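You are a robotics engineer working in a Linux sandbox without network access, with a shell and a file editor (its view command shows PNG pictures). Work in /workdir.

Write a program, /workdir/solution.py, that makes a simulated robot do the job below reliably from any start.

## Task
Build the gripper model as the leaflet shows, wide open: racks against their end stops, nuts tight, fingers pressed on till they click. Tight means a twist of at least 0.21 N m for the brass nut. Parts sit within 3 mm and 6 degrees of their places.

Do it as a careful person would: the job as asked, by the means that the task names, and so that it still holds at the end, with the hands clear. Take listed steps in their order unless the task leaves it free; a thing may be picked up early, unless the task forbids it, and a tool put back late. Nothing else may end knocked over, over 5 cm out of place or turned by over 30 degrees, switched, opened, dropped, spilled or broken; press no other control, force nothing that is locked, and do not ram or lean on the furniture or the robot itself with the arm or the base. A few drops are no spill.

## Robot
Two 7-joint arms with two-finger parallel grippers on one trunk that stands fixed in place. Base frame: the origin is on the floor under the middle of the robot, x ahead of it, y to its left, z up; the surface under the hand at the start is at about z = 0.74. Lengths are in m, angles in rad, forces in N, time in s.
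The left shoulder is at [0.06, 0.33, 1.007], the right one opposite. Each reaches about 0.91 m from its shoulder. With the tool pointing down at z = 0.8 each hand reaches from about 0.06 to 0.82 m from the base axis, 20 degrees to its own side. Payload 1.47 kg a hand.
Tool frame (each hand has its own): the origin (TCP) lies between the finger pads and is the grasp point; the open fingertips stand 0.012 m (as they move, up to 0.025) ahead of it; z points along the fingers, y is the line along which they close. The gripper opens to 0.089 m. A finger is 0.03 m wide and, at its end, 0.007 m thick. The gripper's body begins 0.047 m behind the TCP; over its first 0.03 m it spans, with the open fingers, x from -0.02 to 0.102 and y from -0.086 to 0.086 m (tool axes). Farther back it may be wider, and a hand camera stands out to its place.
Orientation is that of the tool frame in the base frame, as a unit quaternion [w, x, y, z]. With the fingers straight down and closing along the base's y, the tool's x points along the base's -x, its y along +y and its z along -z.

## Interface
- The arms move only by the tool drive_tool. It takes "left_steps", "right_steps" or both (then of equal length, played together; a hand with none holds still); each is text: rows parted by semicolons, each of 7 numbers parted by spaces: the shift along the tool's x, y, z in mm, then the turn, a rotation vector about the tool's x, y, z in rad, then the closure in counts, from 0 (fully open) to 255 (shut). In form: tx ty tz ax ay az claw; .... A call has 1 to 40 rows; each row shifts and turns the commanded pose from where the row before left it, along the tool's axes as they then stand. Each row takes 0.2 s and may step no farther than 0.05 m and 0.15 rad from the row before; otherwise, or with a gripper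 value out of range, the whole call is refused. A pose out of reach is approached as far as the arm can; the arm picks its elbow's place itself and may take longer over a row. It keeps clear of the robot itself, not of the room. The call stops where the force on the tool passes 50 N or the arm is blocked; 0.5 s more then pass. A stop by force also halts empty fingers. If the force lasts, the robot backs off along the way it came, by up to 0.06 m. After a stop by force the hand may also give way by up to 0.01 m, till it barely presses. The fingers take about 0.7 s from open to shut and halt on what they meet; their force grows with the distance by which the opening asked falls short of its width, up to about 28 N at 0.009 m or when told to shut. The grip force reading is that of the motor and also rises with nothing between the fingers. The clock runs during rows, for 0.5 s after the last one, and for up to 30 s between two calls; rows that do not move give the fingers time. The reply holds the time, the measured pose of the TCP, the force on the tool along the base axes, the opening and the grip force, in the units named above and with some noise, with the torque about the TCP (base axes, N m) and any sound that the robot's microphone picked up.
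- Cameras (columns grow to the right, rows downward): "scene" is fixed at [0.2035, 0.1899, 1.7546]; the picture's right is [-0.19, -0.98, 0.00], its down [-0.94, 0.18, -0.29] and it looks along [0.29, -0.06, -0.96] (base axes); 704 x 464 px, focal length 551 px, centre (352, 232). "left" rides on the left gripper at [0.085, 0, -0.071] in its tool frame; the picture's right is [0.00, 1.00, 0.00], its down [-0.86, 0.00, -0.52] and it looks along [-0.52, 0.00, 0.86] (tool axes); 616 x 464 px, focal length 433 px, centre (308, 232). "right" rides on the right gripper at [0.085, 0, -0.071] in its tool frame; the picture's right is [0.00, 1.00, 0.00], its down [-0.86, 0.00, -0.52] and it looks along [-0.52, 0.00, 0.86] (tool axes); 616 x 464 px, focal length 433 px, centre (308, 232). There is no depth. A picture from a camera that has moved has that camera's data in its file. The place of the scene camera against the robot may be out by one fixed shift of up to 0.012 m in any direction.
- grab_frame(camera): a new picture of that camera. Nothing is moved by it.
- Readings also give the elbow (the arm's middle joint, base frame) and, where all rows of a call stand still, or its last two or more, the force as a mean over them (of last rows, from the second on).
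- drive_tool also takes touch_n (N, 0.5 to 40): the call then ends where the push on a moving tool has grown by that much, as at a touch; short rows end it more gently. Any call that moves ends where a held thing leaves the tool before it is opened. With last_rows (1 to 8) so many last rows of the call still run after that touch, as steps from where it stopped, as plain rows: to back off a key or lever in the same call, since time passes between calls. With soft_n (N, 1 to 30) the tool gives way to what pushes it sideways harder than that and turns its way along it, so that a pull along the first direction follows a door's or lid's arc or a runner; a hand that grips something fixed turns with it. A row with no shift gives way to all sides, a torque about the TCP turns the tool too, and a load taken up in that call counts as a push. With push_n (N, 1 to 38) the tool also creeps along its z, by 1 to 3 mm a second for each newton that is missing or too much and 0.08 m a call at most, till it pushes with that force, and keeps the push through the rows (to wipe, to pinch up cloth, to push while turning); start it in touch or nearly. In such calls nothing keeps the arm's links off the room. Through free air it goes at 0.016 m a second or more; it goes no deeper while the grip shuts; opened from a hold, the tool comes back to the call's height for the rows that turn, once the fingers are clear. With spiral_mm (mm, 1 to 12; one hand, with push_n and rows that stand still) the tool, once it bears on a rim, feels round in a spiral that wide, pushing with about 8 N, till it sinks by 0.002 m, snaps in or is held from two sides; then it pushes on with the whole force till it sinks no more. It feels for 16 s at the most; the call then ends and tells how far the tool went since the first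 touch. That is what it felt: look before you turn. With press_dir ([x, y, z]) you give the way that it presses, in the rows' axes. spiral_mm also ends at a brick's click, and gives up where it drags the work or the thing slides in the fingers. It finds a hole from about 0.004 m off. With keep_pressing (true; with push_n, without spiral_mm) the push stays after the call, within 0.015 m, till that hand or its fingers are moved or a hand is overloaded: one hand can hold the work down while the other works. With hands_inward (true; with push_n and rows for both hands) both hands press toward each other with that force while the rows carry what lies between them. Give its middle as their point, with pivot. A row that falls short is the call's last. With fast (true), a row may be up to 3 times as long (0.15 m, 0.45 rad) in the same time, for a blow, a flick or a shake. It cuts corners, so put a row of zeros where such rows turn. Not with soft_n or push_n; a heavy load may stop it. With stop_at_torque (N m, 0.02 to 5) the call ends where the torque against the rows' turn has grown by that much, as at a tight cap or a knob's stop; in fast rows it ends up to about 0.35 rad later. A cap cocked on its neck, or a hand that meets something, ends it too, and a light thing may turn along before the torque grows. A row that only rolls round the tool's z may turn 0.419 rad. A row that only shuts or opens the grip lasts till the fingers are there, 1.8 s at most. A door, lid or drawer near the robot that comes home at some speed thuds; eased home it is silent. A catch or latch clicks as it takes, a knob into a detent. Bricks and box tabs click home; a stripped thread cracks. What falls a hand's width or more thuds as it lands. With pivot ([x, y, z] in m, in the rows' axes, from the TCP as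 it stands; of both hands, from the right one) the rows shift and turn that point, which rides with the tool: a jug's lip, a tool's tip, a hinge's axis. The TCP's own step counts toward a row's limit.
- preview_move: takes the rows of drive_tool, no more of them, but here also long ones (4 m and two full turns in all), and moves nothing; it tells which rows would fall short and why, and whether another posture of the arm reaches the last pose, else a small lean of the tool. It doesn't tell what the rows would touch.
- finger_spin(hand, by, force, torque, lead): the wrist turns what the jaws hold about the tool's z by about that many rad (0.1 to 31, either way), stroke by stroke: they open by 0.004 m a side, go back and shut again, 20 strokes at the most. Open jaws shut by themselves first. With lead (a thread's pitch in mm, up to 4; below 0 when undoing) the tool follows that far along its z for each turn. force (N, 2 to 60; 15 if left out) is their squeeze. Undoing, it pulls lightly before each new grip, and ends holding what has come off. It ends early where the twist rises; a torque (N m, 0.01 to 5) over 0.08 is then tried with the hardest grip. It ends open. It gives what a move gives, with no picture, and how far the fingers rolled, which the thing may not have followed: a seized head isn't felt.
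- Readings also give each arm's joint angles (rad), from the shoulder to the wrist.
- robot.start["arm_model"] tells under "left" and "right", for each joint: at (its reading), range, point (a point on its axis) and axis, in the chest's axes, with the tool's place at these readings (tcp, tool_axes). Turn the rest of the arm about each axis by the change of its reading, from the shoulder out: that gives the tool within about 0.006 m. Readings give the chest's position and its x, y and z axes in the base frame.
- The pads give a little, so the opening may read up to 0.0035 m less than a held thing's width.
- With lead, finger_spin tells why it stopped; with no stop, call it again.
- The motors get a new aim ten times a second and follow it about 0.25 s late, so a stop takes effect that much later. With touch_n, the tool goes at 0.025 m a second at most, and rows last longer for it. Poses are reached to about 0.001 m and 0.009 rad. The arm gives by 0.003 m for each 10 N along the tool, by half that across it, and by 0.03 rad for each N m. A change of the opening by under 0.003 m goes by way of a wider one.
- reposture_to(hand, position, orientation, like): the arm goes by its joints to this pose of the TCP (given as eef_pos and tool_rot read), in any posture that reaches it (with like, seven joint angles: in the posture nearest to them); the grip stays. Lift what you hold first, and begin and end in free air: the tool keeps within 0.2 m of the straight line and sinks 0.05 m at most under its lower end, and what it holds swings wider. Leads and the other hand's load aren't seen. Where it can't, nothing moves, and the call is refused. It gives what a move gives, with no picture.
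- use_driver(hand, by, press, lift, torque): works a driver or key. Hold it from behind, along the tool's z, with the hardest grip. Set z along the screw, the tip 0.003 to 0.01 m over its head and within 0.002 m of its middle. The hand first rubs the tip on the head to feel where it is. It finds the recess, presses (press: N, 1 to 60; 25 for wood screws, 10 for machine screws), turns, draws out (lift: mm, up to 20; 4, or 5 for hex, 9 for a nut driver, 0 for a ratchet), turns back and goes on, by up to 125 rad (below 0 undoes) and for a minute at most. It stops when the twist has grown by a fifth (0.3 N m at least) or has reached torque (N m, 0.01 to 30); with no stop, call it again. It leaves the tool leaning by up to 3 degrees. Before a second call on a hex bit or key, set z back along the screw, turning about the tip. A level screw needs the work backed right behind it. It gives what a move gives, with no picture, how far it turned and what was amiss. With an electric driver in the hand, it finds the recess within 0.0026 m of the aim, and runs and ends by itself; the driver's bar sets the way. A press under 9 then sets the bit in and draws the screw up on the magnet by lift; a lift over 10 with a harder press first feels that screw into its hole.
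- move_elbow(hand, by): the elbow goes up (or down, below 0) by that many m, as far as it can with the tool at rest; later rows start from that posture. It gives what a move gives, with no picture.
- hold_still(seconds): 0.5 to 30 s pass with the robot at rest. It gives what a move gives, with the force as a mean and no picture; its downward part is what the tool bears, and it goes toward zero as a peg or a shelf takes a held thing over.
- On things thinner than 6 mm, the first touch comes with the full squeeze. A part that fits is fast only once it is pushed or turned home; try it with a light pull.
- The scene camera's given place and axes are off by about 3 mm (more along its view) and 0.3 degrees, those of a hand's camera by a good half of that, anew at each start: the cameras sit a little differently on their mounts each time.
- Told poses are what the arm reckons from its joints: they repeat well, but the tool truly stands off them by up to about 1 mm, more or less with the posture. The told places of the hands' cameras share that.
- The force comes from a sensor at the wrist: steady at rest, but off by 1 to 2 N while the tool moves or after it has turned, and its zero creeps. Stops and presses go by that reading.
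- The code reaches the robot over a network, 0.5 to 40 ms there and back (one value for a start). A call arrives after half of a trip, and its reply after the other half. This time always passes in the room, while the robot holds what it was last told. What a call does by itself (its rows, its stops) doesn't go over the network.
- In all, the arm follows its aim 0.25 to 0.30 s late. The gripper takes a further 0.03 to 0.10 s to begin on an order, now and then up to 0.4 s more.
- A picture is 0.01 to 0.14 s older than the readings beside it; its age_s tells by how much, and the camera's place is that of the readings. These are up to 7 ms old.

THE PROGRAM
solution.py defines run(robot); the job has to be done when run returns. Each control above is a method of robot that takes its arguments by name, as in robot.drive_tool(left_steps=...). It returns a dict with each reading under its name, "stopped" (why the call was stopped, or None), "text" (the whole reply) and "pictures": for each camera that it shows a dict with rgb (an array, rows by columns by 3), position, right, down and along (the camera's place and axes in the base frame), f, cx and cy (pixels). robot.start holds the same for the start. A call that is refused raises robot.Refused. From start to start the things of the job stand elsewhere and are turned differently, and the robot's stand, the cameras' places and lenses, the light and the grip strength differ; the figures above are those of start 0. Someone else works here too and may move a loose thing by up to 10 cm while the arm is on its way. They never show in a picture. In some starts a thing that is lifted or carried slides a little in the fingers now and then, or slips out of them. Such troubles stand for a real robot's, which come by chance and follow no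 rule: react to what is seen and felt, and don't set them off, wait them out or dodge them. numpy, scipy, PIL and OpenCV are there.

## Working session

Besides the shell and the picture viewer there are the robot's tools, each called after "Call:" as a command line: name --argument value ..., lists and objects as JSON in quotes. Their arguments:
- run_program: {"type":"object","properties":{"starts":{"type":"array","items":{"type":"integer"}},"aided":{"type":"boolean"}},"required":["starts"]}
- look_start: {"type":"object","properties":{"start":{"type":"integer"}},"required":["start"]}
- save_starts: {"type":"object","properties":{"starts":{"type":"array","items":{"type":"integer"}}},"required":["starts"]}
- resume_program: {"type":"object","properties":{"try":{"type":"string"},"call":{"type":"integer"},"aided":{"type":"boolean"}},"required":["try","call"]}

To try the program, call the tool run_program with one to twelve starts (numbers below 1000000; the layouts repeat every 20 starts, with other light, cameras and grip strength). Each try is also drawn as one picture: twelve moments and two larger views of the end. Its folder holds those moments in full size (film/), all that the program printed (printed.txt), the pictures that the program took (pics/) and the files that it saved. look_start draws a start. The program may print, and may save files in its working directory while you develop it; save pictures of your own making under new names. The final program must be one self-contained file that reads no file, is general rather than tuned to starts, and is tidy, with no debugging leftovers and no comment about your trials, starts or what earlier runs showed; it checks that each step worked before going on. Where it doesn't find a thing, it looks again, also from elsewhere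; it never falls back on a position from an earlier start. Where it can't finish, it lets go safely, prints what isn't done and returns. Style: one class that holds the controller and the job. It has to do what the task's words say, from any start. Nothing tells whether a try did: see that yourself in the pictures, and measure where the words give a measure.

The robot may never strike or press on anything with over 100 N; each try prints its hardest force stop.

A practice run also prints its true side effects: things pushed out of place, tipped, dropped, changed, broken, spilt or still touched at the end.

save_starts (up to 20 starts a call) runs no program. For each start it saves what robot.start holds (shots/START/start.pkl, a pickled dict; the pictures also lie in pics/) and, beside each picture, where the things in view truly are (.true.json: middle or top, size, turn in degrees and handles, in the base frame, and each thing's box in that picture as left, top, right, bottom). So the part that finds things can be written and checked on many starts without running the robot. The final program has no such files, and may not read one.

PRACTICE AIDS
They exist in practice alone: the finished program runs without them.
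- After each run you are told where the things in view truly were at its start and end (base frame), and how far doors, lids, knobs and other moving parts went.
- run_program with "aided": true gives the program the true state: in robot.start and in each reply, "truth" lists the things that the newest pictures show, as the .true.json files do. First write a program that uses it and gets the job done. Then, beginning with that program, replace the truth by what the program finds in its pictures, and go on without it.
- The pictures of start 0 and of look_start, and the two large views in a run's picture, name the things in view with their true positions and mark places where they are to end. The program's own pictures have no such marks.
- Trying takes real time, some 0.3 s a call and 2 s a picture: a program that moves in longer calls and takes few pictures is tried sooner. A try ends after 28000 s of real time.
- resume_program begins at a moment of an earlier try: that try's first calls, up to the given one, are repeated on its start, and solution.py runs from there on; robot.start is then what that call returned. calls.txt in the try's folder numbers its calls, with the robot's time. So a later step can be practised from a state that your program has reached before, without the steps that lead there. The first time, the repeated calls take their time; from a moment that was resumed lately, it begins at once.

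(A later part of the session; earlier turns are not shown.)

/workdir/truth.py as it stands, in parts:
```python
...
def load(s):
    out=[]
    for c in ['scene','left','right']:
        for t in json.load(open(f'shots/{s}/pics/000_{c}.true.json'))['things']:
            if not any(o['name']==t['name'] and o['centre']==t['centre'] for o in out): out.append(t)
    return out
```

View /workdir/runs/002_start14/pics/000_scene.png

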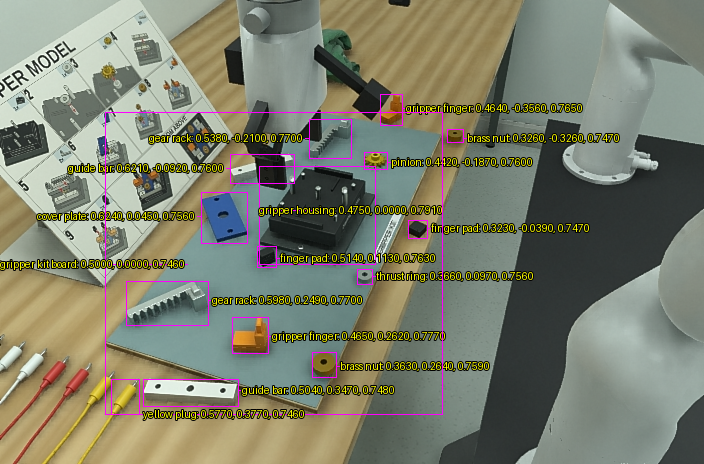

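```bash
cd /workdir; mkdir -p dev; cat > dev/base.py <<'E'
import numpy as np, pickle, time
from scipy.spatial.transform import Rotation as Rot
def quat_R(q): return Rot.from_quat([q[1],q[2],q[3],q[0]]).as_matrix()
def R_quat(R):
    q=Rot.from_matrix(R).as_quat(); return [float(q[3]),float(q[0]),float(q[1]),float(q[2])]
def Rz(a): return Rot.from_rotvec([0,0,a]).as_matrix()
def Ry(a): return Rot.from_rotvec([0,a,0]).as_matrix()
def Rx(a): return Rot.from_rotvec([a,0,0]).as_matrix()
DOWN=np.diag([-1.,1,-1])
CAM_P=np.array([0.085,0,-0.071]); CAM_ALONG=np.array([-0.517,0,0.856])
class Arms:
    def __init__(s,robot):
        s.r=robot; s.last=robot.start; s.claw={'left':0,'right':0}; s.shots=[]
    def pose(s,h): return np.array(s.last[h+'_eef_pos']),quat_R(s.last[h+'_tool_rot'])
    def rows(s,p0,R0,way,claw,step=0.04,turn=0.14):
        out=[]
        for p1,R1 in way:
            rv=Rot.from_matrix(R0.T@R1).as_rotvec()
            n=max(1,int(np.ceil(max(np.linalg.norm(p1-p0)/step,np.linalg.norm(rv)/turn))))
            R=R0
            for i in range(n):
                out.append(list(R.T@(p1-p0)/n*1000)+list(rv/n)+[claw]); R=R@Rot.from_rotvec(rv/n).as_matrix()
            p0,R0=p1,R1
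        return out
    def txt(s,rows): return '; '.join(' '.join('%.4f'%v for v in r[:6])+' %d'%r[6] for r in rows)
    def go(s,h,p,R,claw=None,step=0.04,**kw):
        if claw is not None: s.claw[h]=claw
        rows=s.rows(*s.pose(h),[(np.array(p,float),R)],s.claw[h],step)
        for i in range(0,len(rows),40):
            s.last=s.r.drive_tool(**{h+'_steps':s.txt(rows[i:i+40])},**kw)
            if s.last['stopped']: print('STOP',s.last['stopped']); break
        p1,R1=s.pose(h)
        print(h,'go',np.round(p,4),'err',np.round((p1-p)*1000,1),np.round(Rot.from_matrix(R.T@R1).as_rotvec(),3),'t',s.last['time_s'])
        return s.last
    def snap(s,cam,tag=''):
        o=s.r.grab_frame(camera=cam)
        s.shots.append(dict(tag=tag,cam=cam,pic=o['pictures'][cam],truth=o.get('truth'),read={k:v for k,v in o.items() if k not in('pictures','truth')}))
        return o
    def save(s): pickle.dump(s.shots,open('shots.pkl','wb'))
E
cat dev/base.py > solution.py; cat >> solution.py <<'E'
def run(robot):
    a=Arms(robot)
    print(robot.start.get('truth'))
    print([m for m in dir(robot) if not m.startswith('_')])
    h='left'
    # leaflet at start 7
    c=np.array([0.792,0.135,0.873])
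    o=a.go('right',[0.35,-0.3,1.08],DOWN)
    print(o['text'], o.keys(), o['pictures'].keys() if o.get('pictures') else None)
    R=Rz(np.radians(-5))@Ry(np.radians(-25))@DOWN
    al=R@CAM_ALONG
    print(al)
    for dist,offs in ((0.33,[(0,0)]),(0.19,[(u,v) for v in (0.08,0.0,-0.08) for u in (0.14,0.047,-0.047,-0.14)])):
        for u,v in offs:
            tgt=c+Rz(np.radians(-5))@np.array([v*0.5,u,v*0.866])
            cam=tgt-dist*(al+0.12*R@np.array([0.856,0,0.517]))
            p=cam-R@CAM_P
            a.go(h,p,R)
            o=a.snap(h)
    print(o['text'],o.keys())
    a.save()
E
```

```text
(no output)
```

Call:
run_program --starts '[7]' --aided true

```text
start 7: the program ran to its end; ended at 26 s after 27 calls; force stops 0; side effects: none; picture: runs/003_start7/film.png
truly, at the start (base frame, m): gripper housing middle [0.475, 0.15, 0.791], turned -90.0 degrees; thrust ring middle [0.32, 0.376, 0.744], turned -128.0 degrees; pinion middle [0.345, 0.167, 0.758], turned -138.0 degrees; cover plate middle [0.615, 0.068, 0.756], turned 3.0 degrees; guide bar middle [0.573, 0.457, 0.76], turned -4.0 degrees; gear rack middle [0.475, 0.479, 0.77], turned 98.0 degrees; finger pad middle [0.498, 0.031, 0.763], turned -152.0 degrees; guide bar middle [0.627, -0.132, 0.76], turned 83.0 degrees; gear rack middle [0.538, -0.06, 0.77], turned 87.0 degrees; finger pad middle [0.487, -0.21, 0.751], turned -17.0 degrees; brass nut middle [0.351, 0.441, 0.759], turned 90.0 degrees; gripper finger middle [0.454, 0.377, 0.777], turned -29.0 degrees; brass nut middle [0.337, -0.128, 0.75], turned -20.0 degrees; gripper finger middle [0.45, -0.139, 0.777], turned -26.0 degrees; gripper kit board middle [0.5, 0.15, 0.746], turned -90.0 degrees; gripper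 leaflet middle [0.792, 0.135, 0.873], turned -95.0 degrees
truly, at the end (base frame, m): gripper housing middle [0.475, 0.15, 0.791], turned -90.0 degrees; pinion middle [0.345, 0.167, 0.758], turned -138.0 degrees; cover plate middle [0.615, 0.068, 0.756], turned 3.0 degrees; guide bar middle [0.573, 0.457, 0.76], turned -4.0 degrees; gear rack middle [0.475, 0.479, 0.77], turned 98.0 degrees; finger pad middle [0.498, 0.031, 0.763], turned -152.0 degrees; guide bar middle [0.627, -0.132, 0.76], turned 83.0 degrees; gear rack middle [0.538, -0.06, 0.77], turned 87.0 degrees; finger pad middle [0.487, -0.21, 0.751], turned -17.0 degrees; brass nut middle [0.337, -0.128, 0.75], turned -20.0 degrees; gripper finger middle [0.45, -0.139, 0.777], turned -26.0 degrees; gripper leaflet middle [0.792, 0.135, 0.873], turned -95.0 degrees; gripper kit board middle [0.5, 0.15, 0.746], turned -90.0 degrees; green t-shirt middle [0.69, -0.393, 0.765], its own corners (two of the hem, then the upper outer ends) [[0.728, -0.407, 0.742], [0.687, -0.358, 0.779], [0.668, -0.286, 0.758], [0.742, -0.498, 0.741]], the middle of its top edge [0.571, -0.34, 0.745], 23% lying open
ot_top_z': [0.74, 1.005]}]
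['Refused', 'start']
right go [ 0.35 -0.3   1.08] err [-0.9 -0.2 -0.4] [-0.004  0.     0.   ] t 1.8
time_s: 1.8
left_eef_pos: [0.4458, 0.244, 1.0283]
left_tool_rot: [0.0, 0.0, 1.0, 0.0]
left_wrist_force: [0.0, 0.0, -0.3]
left_torque: [-0.02, 0.0, 0.01]
left_width: 0.0888
left_grasp_force: 0.1
left_joint angles: [1.281, -0.485, -0.878, 2.138, -0.377, 1.344, -2.588]
left_elbow: [0.0679, 0.444, 1.282]
right_eef_pos: [0.3491, -0.3002, 1.0796]
right_tool_rot: [0.0, 0.0, 1.0, 0.002]
right_wrist_force: [0.2, 0.0, 0.2]
right_torque: [0.02, 0.02, -0.01]
right_width: 0.0888
right_grasp_force: 0.1
right_joint angles: [0.873, -0.77, -0.499, 2.265, -0.337, 1.58, -2.646]
right_elbow: [-0.0311, -0.4769, 1.2489]
right joints allow a turn about the tool's z of: [6.283, -1.571]
chest position: [0.0001, 0.0002, 1.0071]
chest axes: [[1.0, -0.0001, 0.0], [0.0001, 1.0, 0.0], [0.0, 0.0, 1.0]] dict_keys(['stopped', 'text', 'time_s', 'left_eef_pos', 'left_tool_rot', 'left_wrist_force', 'left_torque', 'left_width', 'left_grasp_force', 'left_joint angles', 'left_elbow', 'right_eef_pos', 'right_tool_rot', 'right_wrist_force', 'right_torque', 'right_width', 'right_grasp_force', 'right_joint angles', 'right_elbow', "right joints allow a turn about the tool's z of", 'chest position', 'chest axes', 'truth', 'pictures']) None
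[ 0.82716273 -0.07236736 -0.55730582]
left go [0.6477 0.1476 1.0614] err [-0.2 -0.2 -0.2] [-0.003  0.005 -0.001] t 3.7
left go [0.8062 0.2743 1.0387] err [0.4 0.4 1. ] [ 0.001 -0.006  0.001] t 5.5
left go [0.7981 0.1816 1.0387] err [ 0.  -0.5  0.2] [-0.001  0.     0.001] t 6.9
left go [0.7899 0.088  1.0387] err [0.3 0.5 1.4] [-0.001  0.    -0.001] t 9.0
left go [ 0.7818 -0.0046  1.0387] err [ 2.9 51.5 -0.4] [ 0.003 -0.004  0.   ] t 10.9
left go [0.7663 0.2778 0.9694] err [-0.4 -1.2 -0.5] [-0.     0.003  0.003] t 13.2
left go [0.7582 0.1851 0.9694] err [ 0.8 -0.2  0.6] [ 0.001 -0.006 -0.001] t 14.5
left go [0.75   0.0915 0.9694] err [-0.   1.2  0.2] [-0.001  0.001  0.001] t 16.5
left go [ 0.7419 -0.0012  0.9694] err [-0.1 -0.6  0.2] [0.002 0.003 0.002] t 17.9
left go [0.7265 0.2813 0.9001] err [-0.4 -1.5 -1.1] [-0.002  0.    -0.005] t 20.9
left go [0.7184 0.1886 0.9001] err [-0.9 -0.5  0.1] [-0.001  0.003  0.001] t 22.2
left go [0.7102 0.095  0.9001] err [0.2 3.8 0.9] [0.001 0.003 0.   ] t 24.2
left go [0.7021 0.0023 0.9001] err [-0.4 -1.  -0.5] [ 0.001 -0.008  0.001] t 25.6
taken dict_keys(['stopped', 'text', 'taken', 'truth', 'pictures'])
```

```bash
cd /workdir; ls runs/003_start7 runs/003_start7/pics; cat runs/003_start7/calls.txt | cut -c1-200 | head; cat > dev/mont.py <<'E'
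import sys,pickle,cv2,numpy as np
def mont(ims,cols,out,sc=1):
    ims=[cv2.resize(i,None,fx=sc,fy=sc,interpolation=cv2.INTER_CUBIC if sc>1 else cv2.INTER_AREA) for i in ims]
    H=max(i.shape[0] for i in ims);W=max(i.shape[1] for i in ims)
    rows=(len(ims)+cols-1)//cols
    M=np.zeros((rows*H,cols*W,3),np.uint8)
    for k,i in enumerate(ims): M[k//cols*H:k//cols*H+i.shape[0],k%cols*W:k%cols*W+i.shape[1]]=i
    cv2.imwrite(out,M[:,:,::-1])
E
python3 -c "
import sys;sys.path.insert(0,'dev')
from mont import *
S=pickle.load(open('runs/003_start7/shots.pkl','rb'))
ims=[s['pic']['rgb'][::-1,::-1] for s in S]
mont(ims[:1],1,'v/l0.png',2)
mont(ims[1:5],2,'v/l1.png',1.3)
mont(ims[5:9],2,'v/l2.png',1.3)
mont(ims[9:13],2,'v/l3.png',1.3)
"
```

```text
runs/003_start7:
calls.txt
film
film.png
pics
printed.txt
shots.pkl
solution.py

runs/003_start7/pics:
000_left.json
000_left.png
000_right.json
000_right.png
000_scene.json
000_scene.png
003_left.json
003_left.png
006_left.json
006_left.png
008_left.json
008_left.png
010_left.json
010_left.png
013_left.json
013_left.png
015_left.json
015_left.png
017_left.json
017_left.png
020_left.json
020_left.png
022_left.json
022_left.png
024_left.json
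024_left.png
027_left.json
027_left.png
029_left.json
029_left.png
031_left.json
031_left.png
1 1.8 s drive_tool
2 3.7 s drive_tool
3 3.7 s grab_frame
4 5.5 s drive_tool
5 5.5 s grab_frame
6 6.9 s drive_tool
7 6.9 s grab_frame
8 9.0 s drive_tool
9 9.0 s grab_frame
10 10.9 s drive_tool
```

View /workdir/v/l0.png

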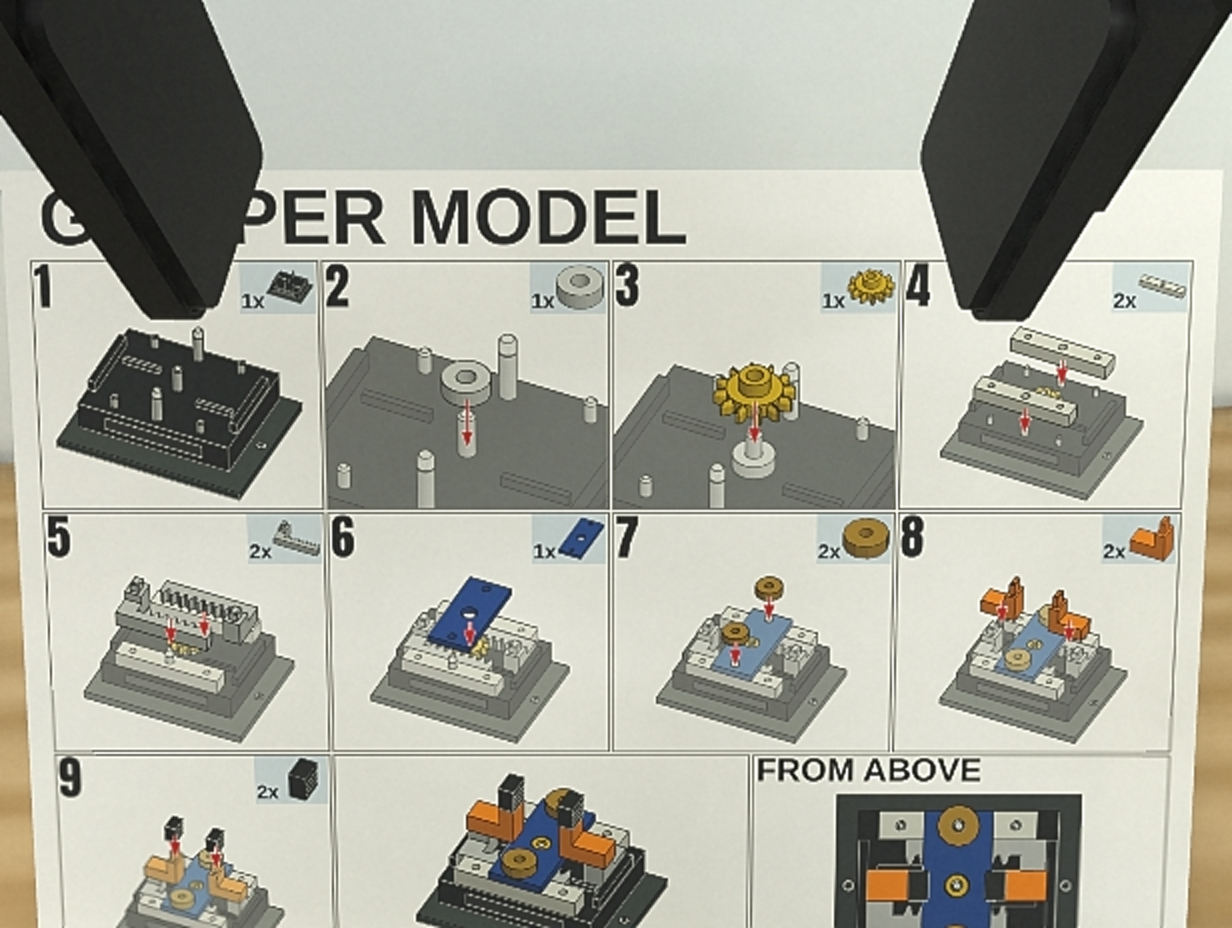

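View /workdir/v/l1.png

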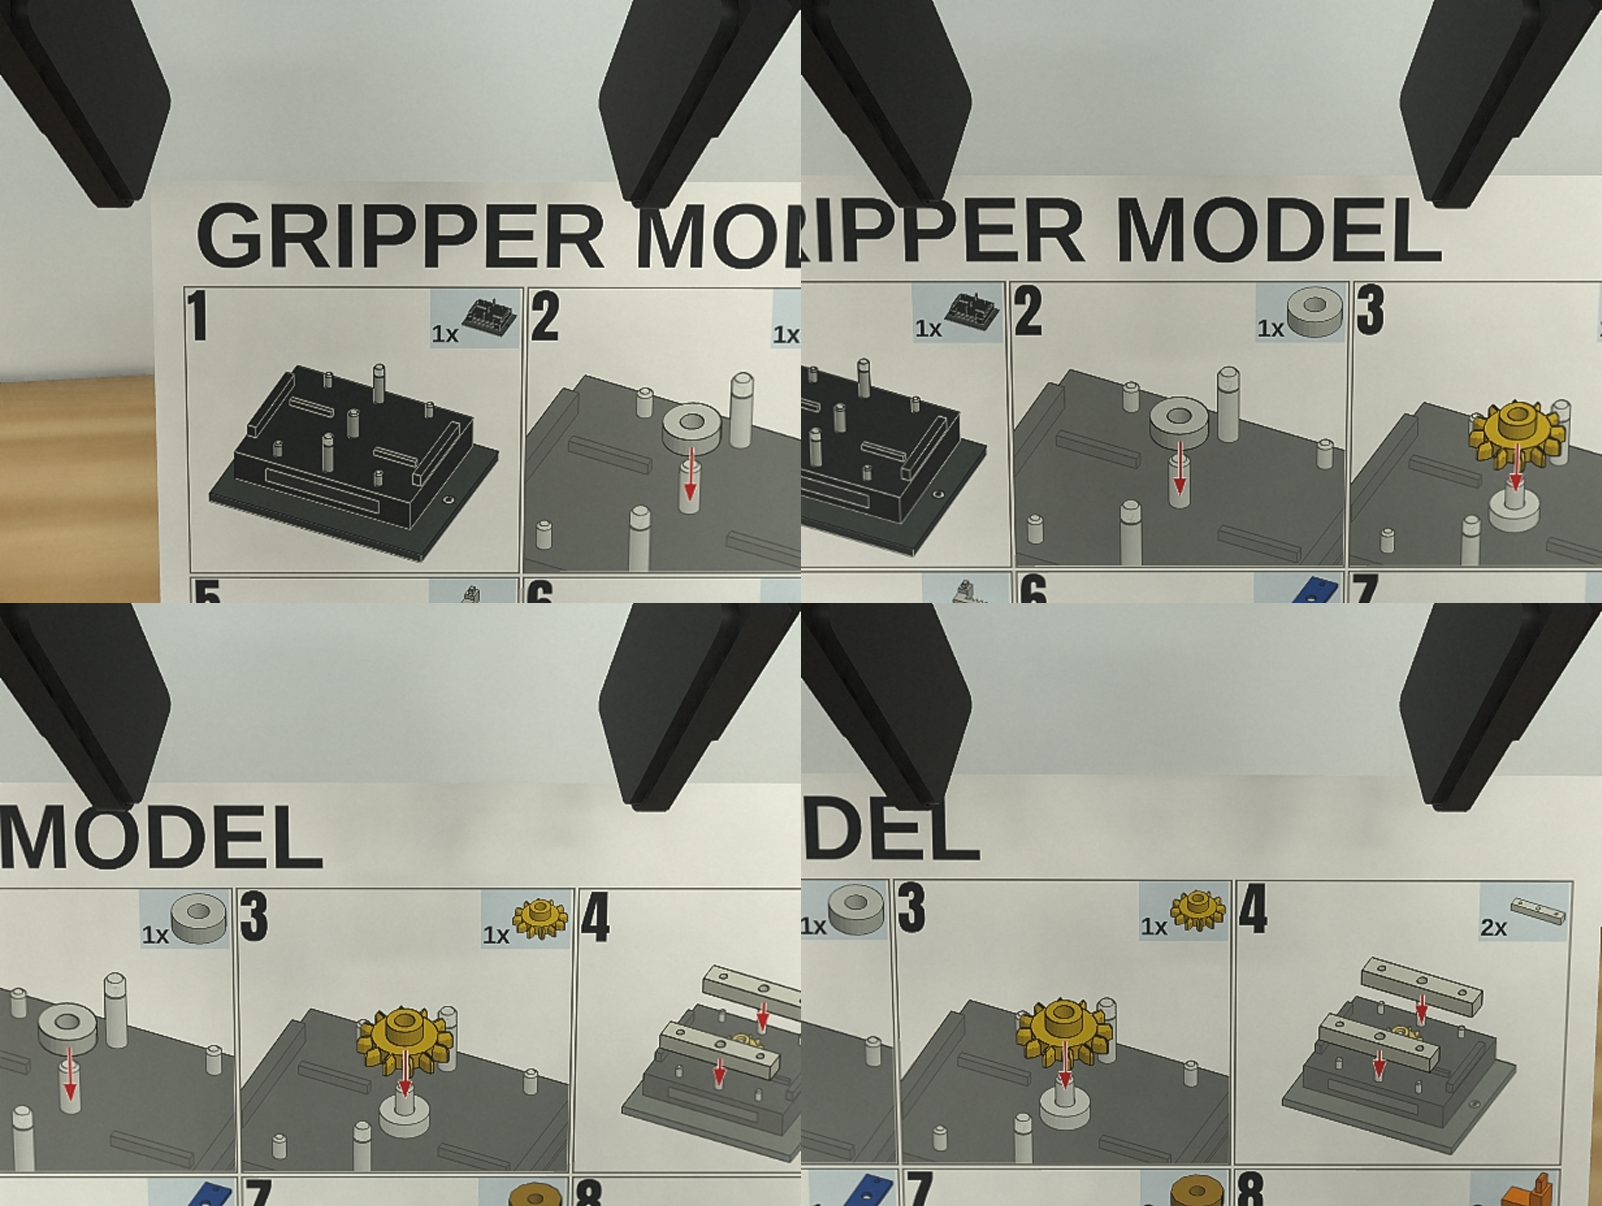

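View /workdir/v/l2.png

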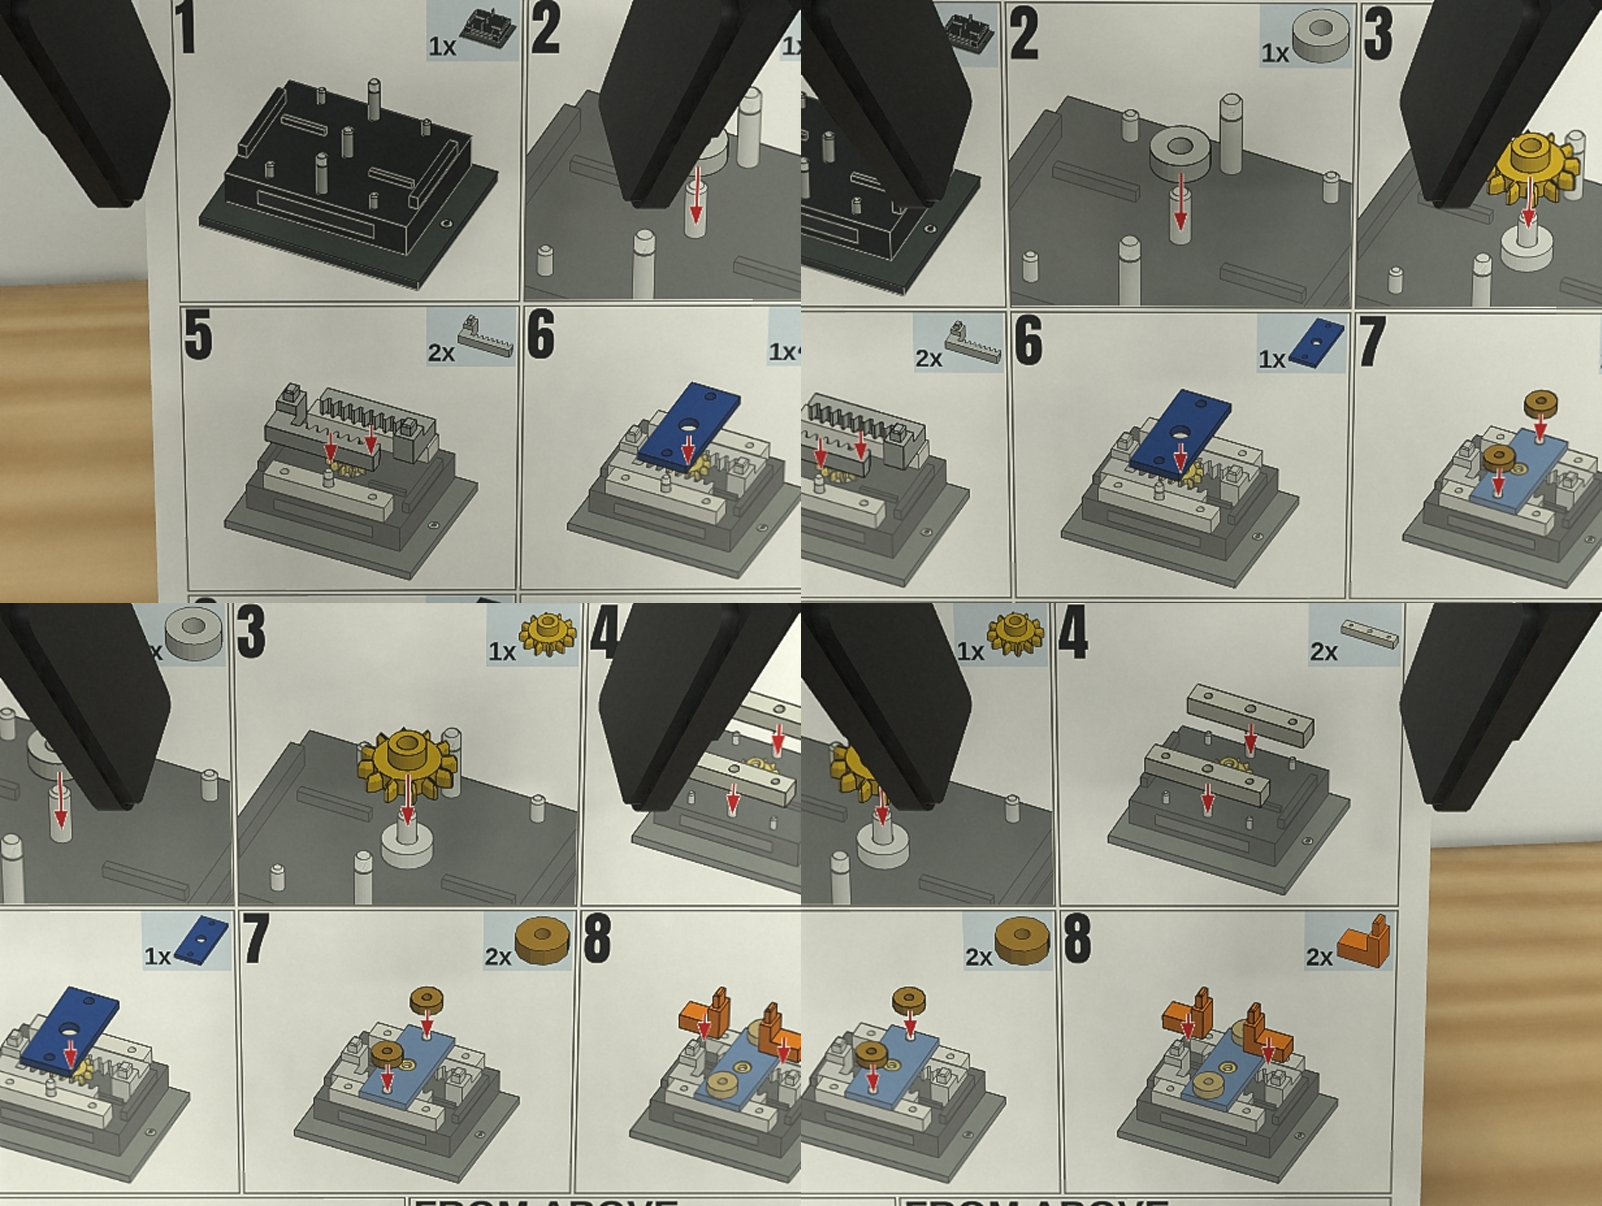

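View /workdir/v/l3.png

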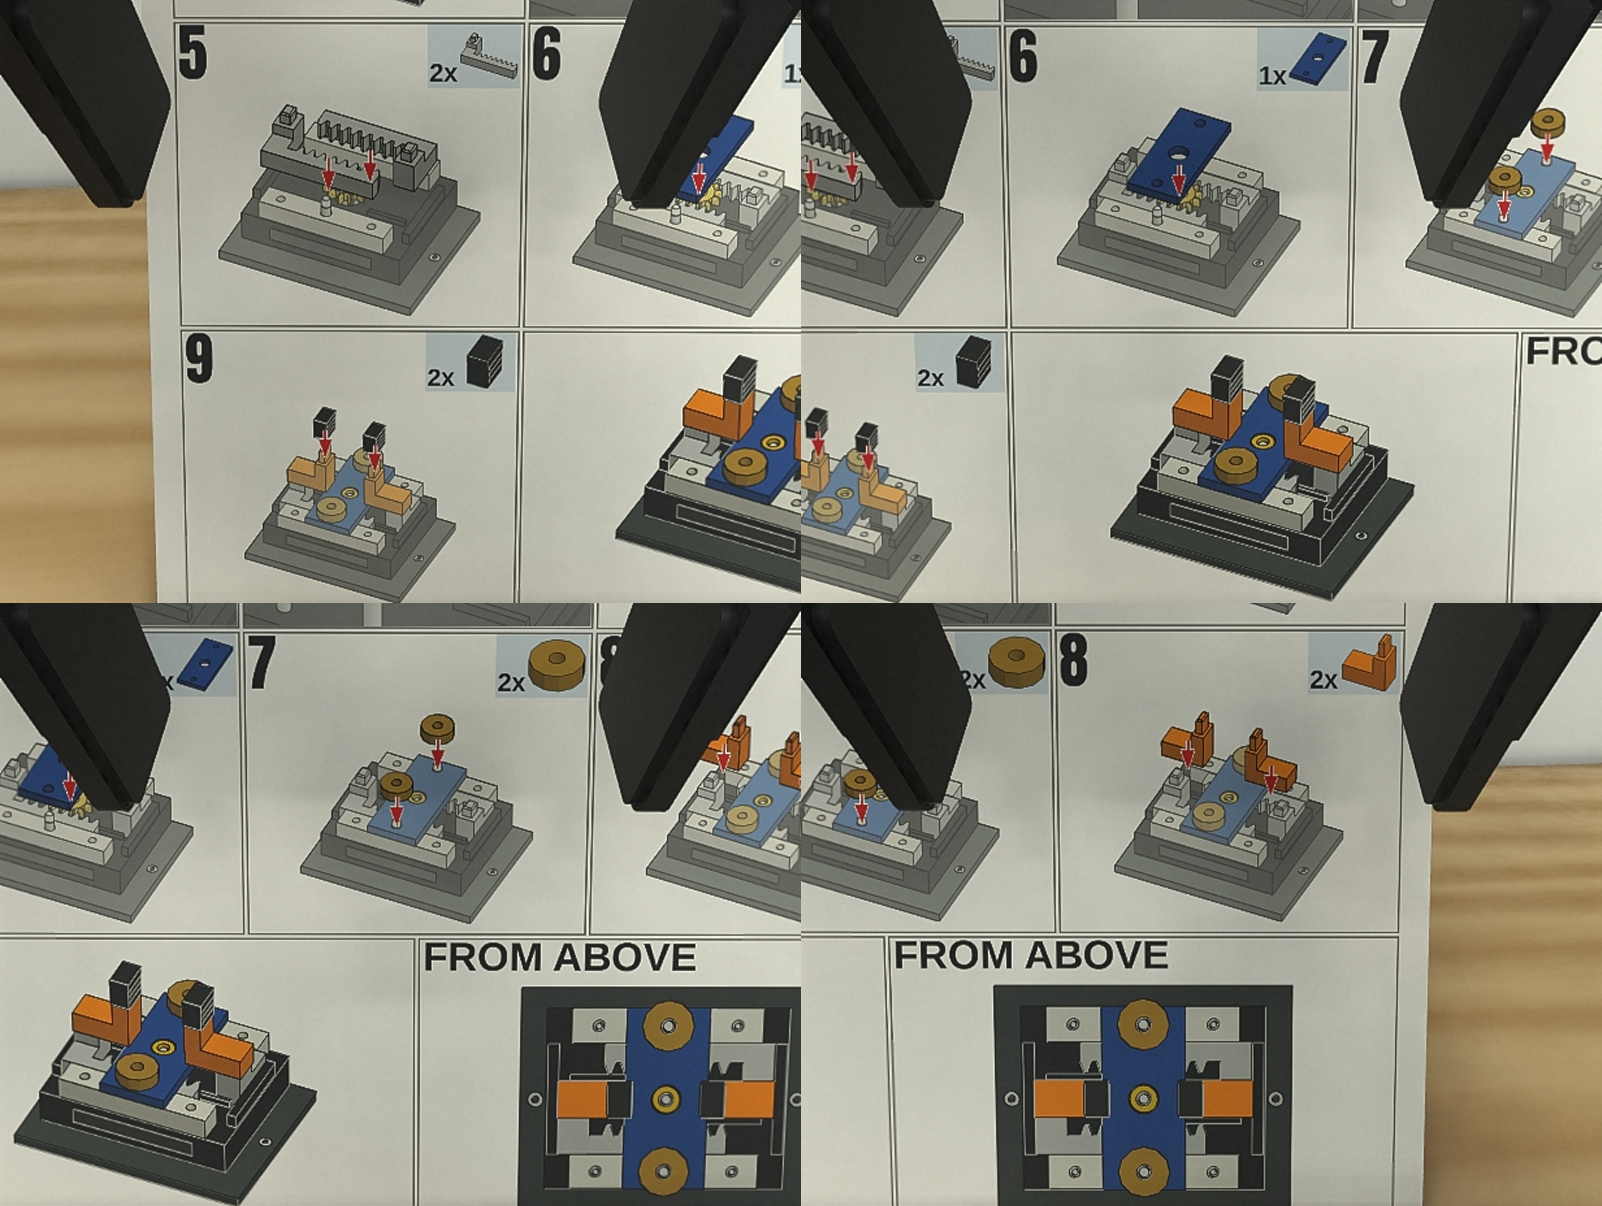

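```bash
cd /workdir; python3 -c "
import sys;sys.path.insert(0,'dev')
from mont import *
S=pickle.load(open('runs/003_start7/shots.pkl','rb'))
ims=[s['pic']['rgb'][::-1,::-1] for s in S]
a=ims[9][20:250,150:400]; b=ims[10][250:464,220:490]; c=ims[12][280:464,130:400]; d=ims[5][40:240,140:400]
mont([a,b,c,d],2,'v/l0.png',3)
"
```

```text
(no output)
```

View /workdir/v/l0.png

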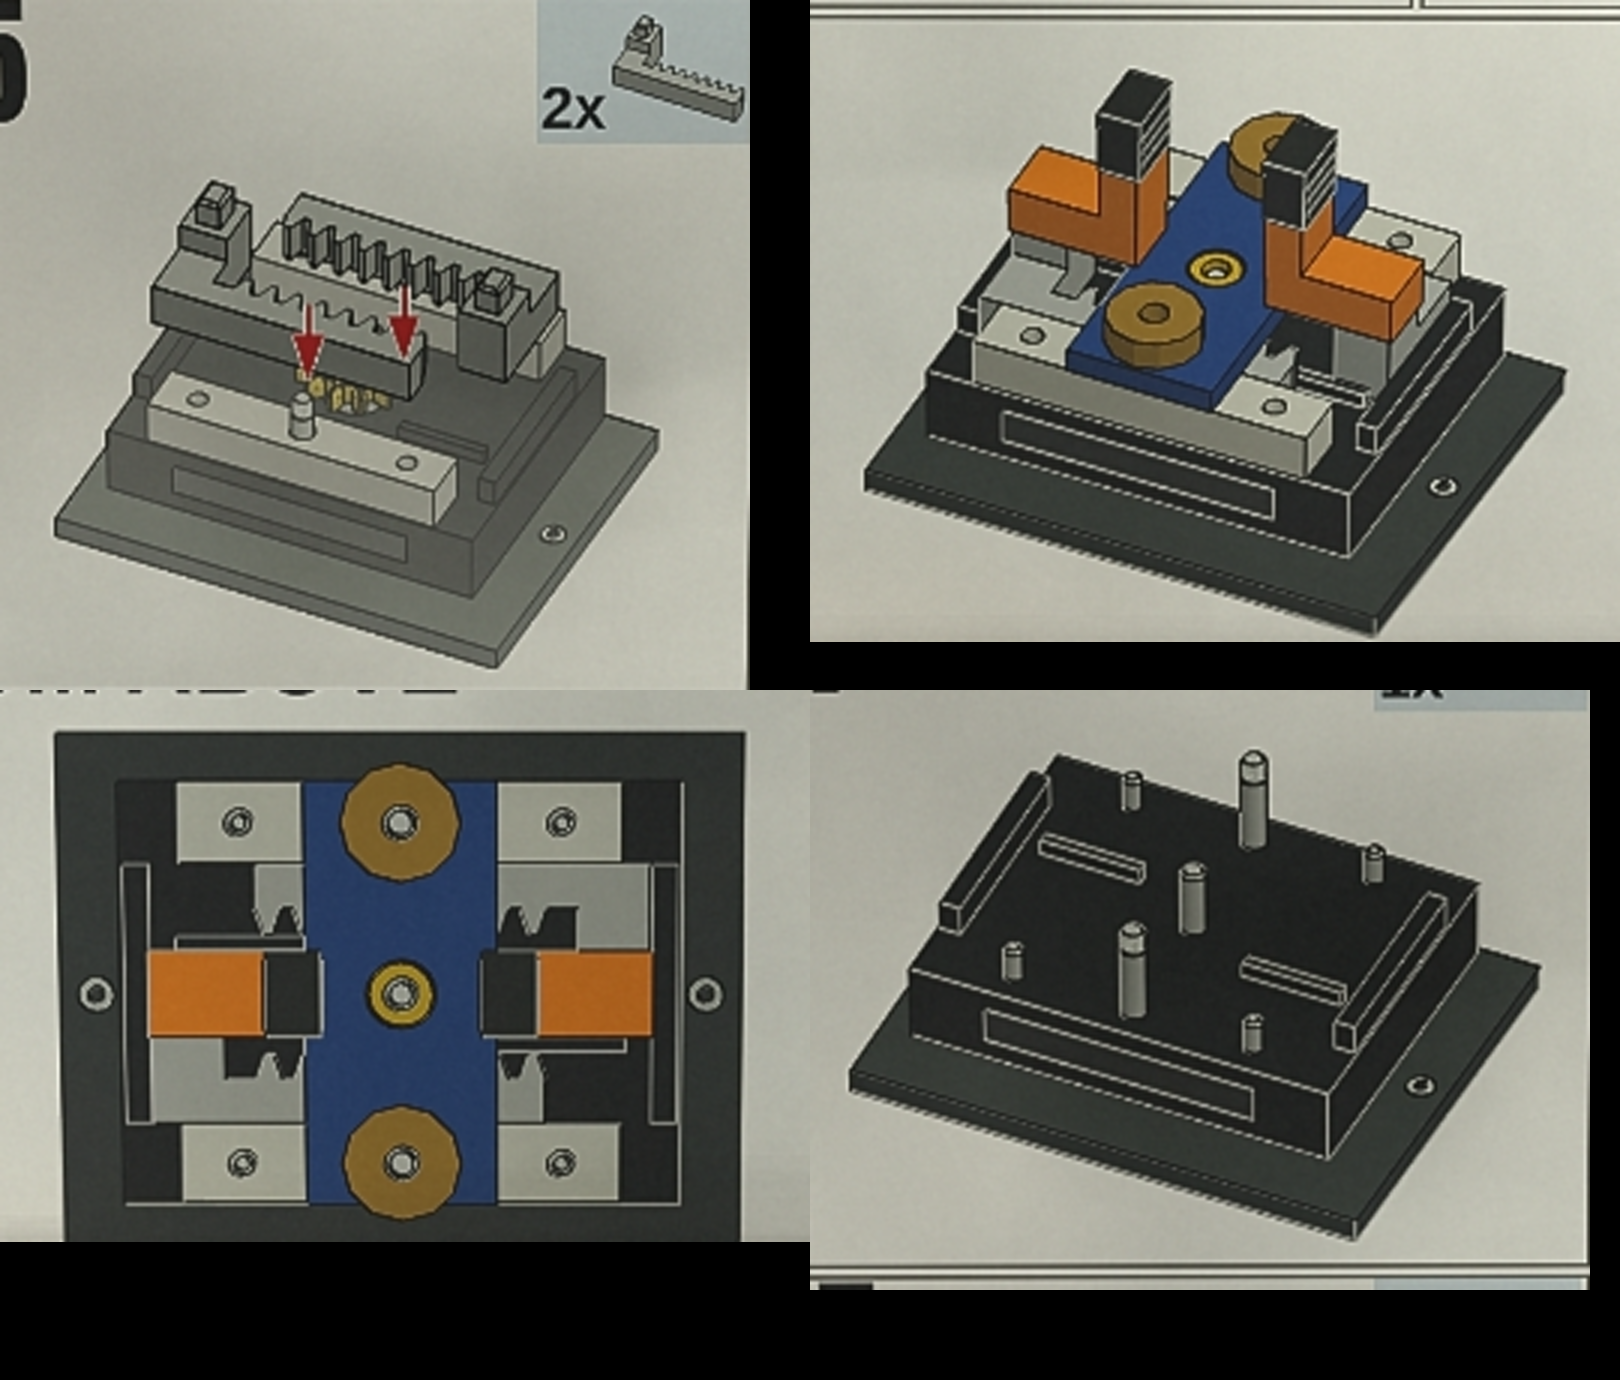

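```bash
cd /workdir; cat dev/base.py > solution.py; cat >> solution.py <<'E'
def run(robot):
    a=Arms(robot)
    T={}
    for t in robot.start['truth']: T.setdefault(t['name'],[]).append(t)
    print(robot.preview_move(left_steps='0 0 0 0 0 3.0 0; 0 0 0 0 0 3.0 0; 600 0 0 0 0 0 0'))
    print(robot.preview_move(left_steps='0 0 0 0 0 -3.0 0'))
    print(robot.preview_move(left_steps='0 0 50 0 0 0.3 0'))
    def view(h,c,yaw,pitch,d,tag):
        R=Rz(np.radians(yaw))@Ry(np.radians(pitch))@DOWN
        al=R@CAM_ALONG
        p=np.array(c)-d*al-R@CAM_P
        a.go(h,p,R); a.snap(h,tag)
    def up(h):
        p,R=a.pose(h); a.go(h,[p[0],p[1],0.95],R)
    a.go('right',[0.35,-0.35,1.05],DOWN)
    h='left'
    H=[0.475,0,0.80]
    for yaw,pitch,d in ((0,31,0.2),(0,0,0.21),(-45,0,0.21),(-90,0,0.21),(-90,-20,0.21),(-90,31,0.2),(-135,0,0.21),(-180,0,0.21),(-180,31,0.2),(-90,31,0.25),(0,-20,0.22)):
        view(h,H,yaw,pitch,d,'housing')
    for n,c,d in (('rack',[0.598,0.249,0.77],0.165),('finger',[0.465,0.262,0.777],0.16),('nut',[0.363,0.264,0.76],0.15),('pad',[0.514,0.113,0.765],0.17),('bar',[0.504,0.347,0.75],0.16),('ring',[0.366,0.097,0.756],0.16)):
        up(h)
        vs=((0,31),(0,0),(-60,-10),(-120,0),(-180,-10)) if n in('rack','finger') else ((0,31),(0,0),(-90,0))
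        for yaw,pitch in vs: view(h,c,yaw,pitch,d,n)
    up(h)
    a.go('left',[0.35,0.35,1.05],DOWN)
    h='right'
    for n,c,d in (('pinion',[0.442,-0.187,0.76],0.15),('rack',[0.538,-0.21,0.77],0.165),('pad',[0.323,-0.039,0.747],0.165),('cover',[0.624,0.045,0.756],0.2)):
        up(h)
        for yaw,pitch in ((0,31),(0,0),(-90,0),(-180,0)) if n!='cover' else ((0,31),(0,0)): view(h,c,yaw,pitch,d,n)
    a.save()
E
```

```text
(no output)
```

Call:
run_program --starts '[14]' --aided true

```text
start 14: the program ran to its end; ended at 115 s after 110 calls; force stops 0; side effects: none; picture: runs/004_start14/film.png
truly, at the start (base frame, m): gripper housing middle [0.475, 0.0, 0.791], turned -90.0 degrees; thrust ring middle [0.366, 0.097, 0.756], turned 69.0 degrees; pinion middle [0.442, -0.187, 0.76], turned -42.0 degrees; cover plate middle [0.624, 0.045, 0.756], turned -137.0 degrees; guide bar middle [0.504, 0.347, 0.748], turned 15.0 degrees; gear rack middle [0.598, 0.249, 0.77], turned 54.0 degrees; finger pad middle [0.514, 0.113, 0.763], turned -36.0 degrees; guide bar middle [0.621, -0.092, 0.76], turned 46.0 degrees; gear rack middle [0.538, -0.21, 0.77], turned 87.0 degrees; finger pad middle [0.323, -0.039, 0.747], turned -19.0 degrees; brass nut middle [0.363, 0.264, 0.759], turned 11.0 degrees; gripper finger middle [0.465, 0.262, 0.777], turned -162.0 degrees; brass nut middle [0.326, -0.326, 0.747], turned 87.0 degrees; gripper finger middle [0.464, -0.356, 0.765], turned -115.0 degrees; gripper kit board middle [0.5, 0.0, 0.746], turned -90.0 degrees; yellow plug middle [0.577, 0.377, 0.746], turned -11.0 degrees
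truly, at the end (base frame, m): gripper housing middle [0.475, 0.0, 0.791], turned -90.0 degrees; thrust ring middle [0.366, 0.097, 0.756], turned 69.0 degrees; cover plate middle [0.624, 0.045, 0.756], turned -137.0 degrees; guide bar middle [0.504, 0.347, 0.748], turned 15.0 degrees; gear rack middle [0.598, 0.249, 0.77], turned 54.0 degrees; guide bar middle [0.621, -0.092, 0.76], turned 46.0 degrees; finger pad middle [0.323, -0.039, 0.747], turned -19.0 degrees; brass nut middle [0.326, -0.326, 0.747], turned 87.0 degrees; gripper finger middle [0.464, -0.356, 0.765], turned -115.0 degrees; gripper kit board middle [0.5, 0.0, 0.746], turned -90.0 degrees; gripper leaflet middle [0.822, 0.024, 0.873], turned -88.0 degrees; yellow plug middle [0.612, 0.377, 0.746], turned -42.0 degrees; yellow plug middle [0.577, 0.377, 0.746], turned -11.0 degrees; red plug middle [0.647, 0.377, 0.746], turned -84.0 degrees; red plug middle [0.682, 0.377, 0.746], turned -4.0 degrees; white plug middle [0.717, 0.377, 0.746], turned -64.0 degrees
.005] t 44.7
left go [0.5111 0.113  0.8395] err [0.5 0.8 1.1] [ 0.    -0.006  0.   ] t 46.1
left go [0.514  0.1159 0.8395] err [-0.5 -1.  -0.2] [ 0.007  0.004 -0.387] t 48.7
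left go [0.5135 0.1149 0.95  ] err [-1.4  0.5  0.5] [-0.004 -0.007  0.   ] t 49.9
left go [0.5399 0.347  0.8054] err [-0.4  0.1 -0.4] [0.002 0.006 0.001] t 52.4
left go [0.5063 0.347  0.816 ] err [ 0.3  0.3 -0.1] [-0.004 -0.002 -0.002] t 54.0
left go [0.504  0.3447 0.816 ] err [1.2 1.  0.2] [-0.001 -0.001 -0.8  ] t 55.9
left go [0.5052 0.3457 0.95  ] err [-0.2 -0.4 -0.1] [-0.    -0.    -0.002] t 57.3
left go [0.4019 0.097  0.8114] err [ 0.5  0.4 -1.7] [-0.004  0.002 -0.001] t 59.5
left go [0.3683 0.097  0.822 ] err [-0.5 -0.2  0.3] [ 0.002 -0.004  0.   ] t 60.9
left go [0.366  0.0947 0.822 ] err [0.3 0.7 0.1] [ 0.001 -0.004 -0.051] t 63.8
left go [0.3663 0.0954 0.95  ] err [-0.4 -0.4  0.8] [-0.003  0.003 -0.001] t 65.2
left go [0.35 0.35 1.05] err [ 1.   0.3 -0.8] [-0.002  0.004  0.   ] t 68.0
right go [ 0.3498 -0.3498  0.95  ] err [-0.3 -0.3  0.3] [0.    0.004 0.   ] t 69.2
right go [ 0.4779 -0.187   0.8054] err [0.7 0.5 0.2] [-0.002 -0.001 -0.001] t 71.3
right go [ 0.4494 -0.187   0.8174] err [-0.8 -0.3 -0.2] [-0.002 -0.002  0.   ] t 72.6
right go [ 0.442  -0.1945  0.8174] err [ 0.2 -0.3  0. ] [ 0.006 -0.003  0.001] t 75.6
right go [ 0.4345 -0.187   0.8174] err [0.2 0.8 0.2] [-0.002  0.002 -0.006] t 78.6
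right go [ 0.4347 -0.1862  0.95  ] err [-0.3 -0.6 -0.4] [0.002 0.002 0.002] t 80.0
right go [ 0.5739 -0.21    0.8304] err [-0.   0.3  0. ] [ 0.001  0.002 -0.002] t 85.2
right go [ 0.5377 -0.21    0.8402] err [ 0.2 -1.5 -0.6] [0.004 0.    0.004] t 86.5
right go [ 0.538  -0.2097  0.8402] err [ 0.3 -0.1  1.1] [-0.003 -0.     0.   ] t 89.5
right go [ 0.5383 -0.21    0.8402] err [-0.8  0.7 -0.3] [0. 0. 0.] t 92.5
right go [ 0.5375 -0.2093  0.95  ] err [ 0.1 -0.2  0.2] [ 0.002  0.004 -0.004] t 93.7
right go [ 0.3589 -0.039   0.8074] err [-0.   0.8  1.2] [-0.004  0.008 -0.001] t 98.8
right go [ 0.3227 -0.039   0.8172] err [-0.6  0.3 -0.9] [ 0.002 -0.008  0.002] t 100.4
right go [ 0.323  -0.0387  0.8172] err [ 0.5 -0.8  0.2] [ 0.001 -0.001  0.   ] t 103.4
right go [ 0.3233 -0.039   0.8172] err [ 0.3 -0.4  0.5] [ 0.004 -0.002  0.004] t 106.4
right go [ 0.3236 -0.0394  0.95  ] err [0.  0.1 0.3] [-0.004  0.002 -0.004] t 107.8
right go [0.6598 0.045  0.8514] err [-74.7 -19.8  20.2] [-0.183  0.     0.658] t 112.6
right go [0.6056 0.045  0.8562] err [-0.8 -0.6  0.8] [-0.002  0.     0.004] t 114.6
```

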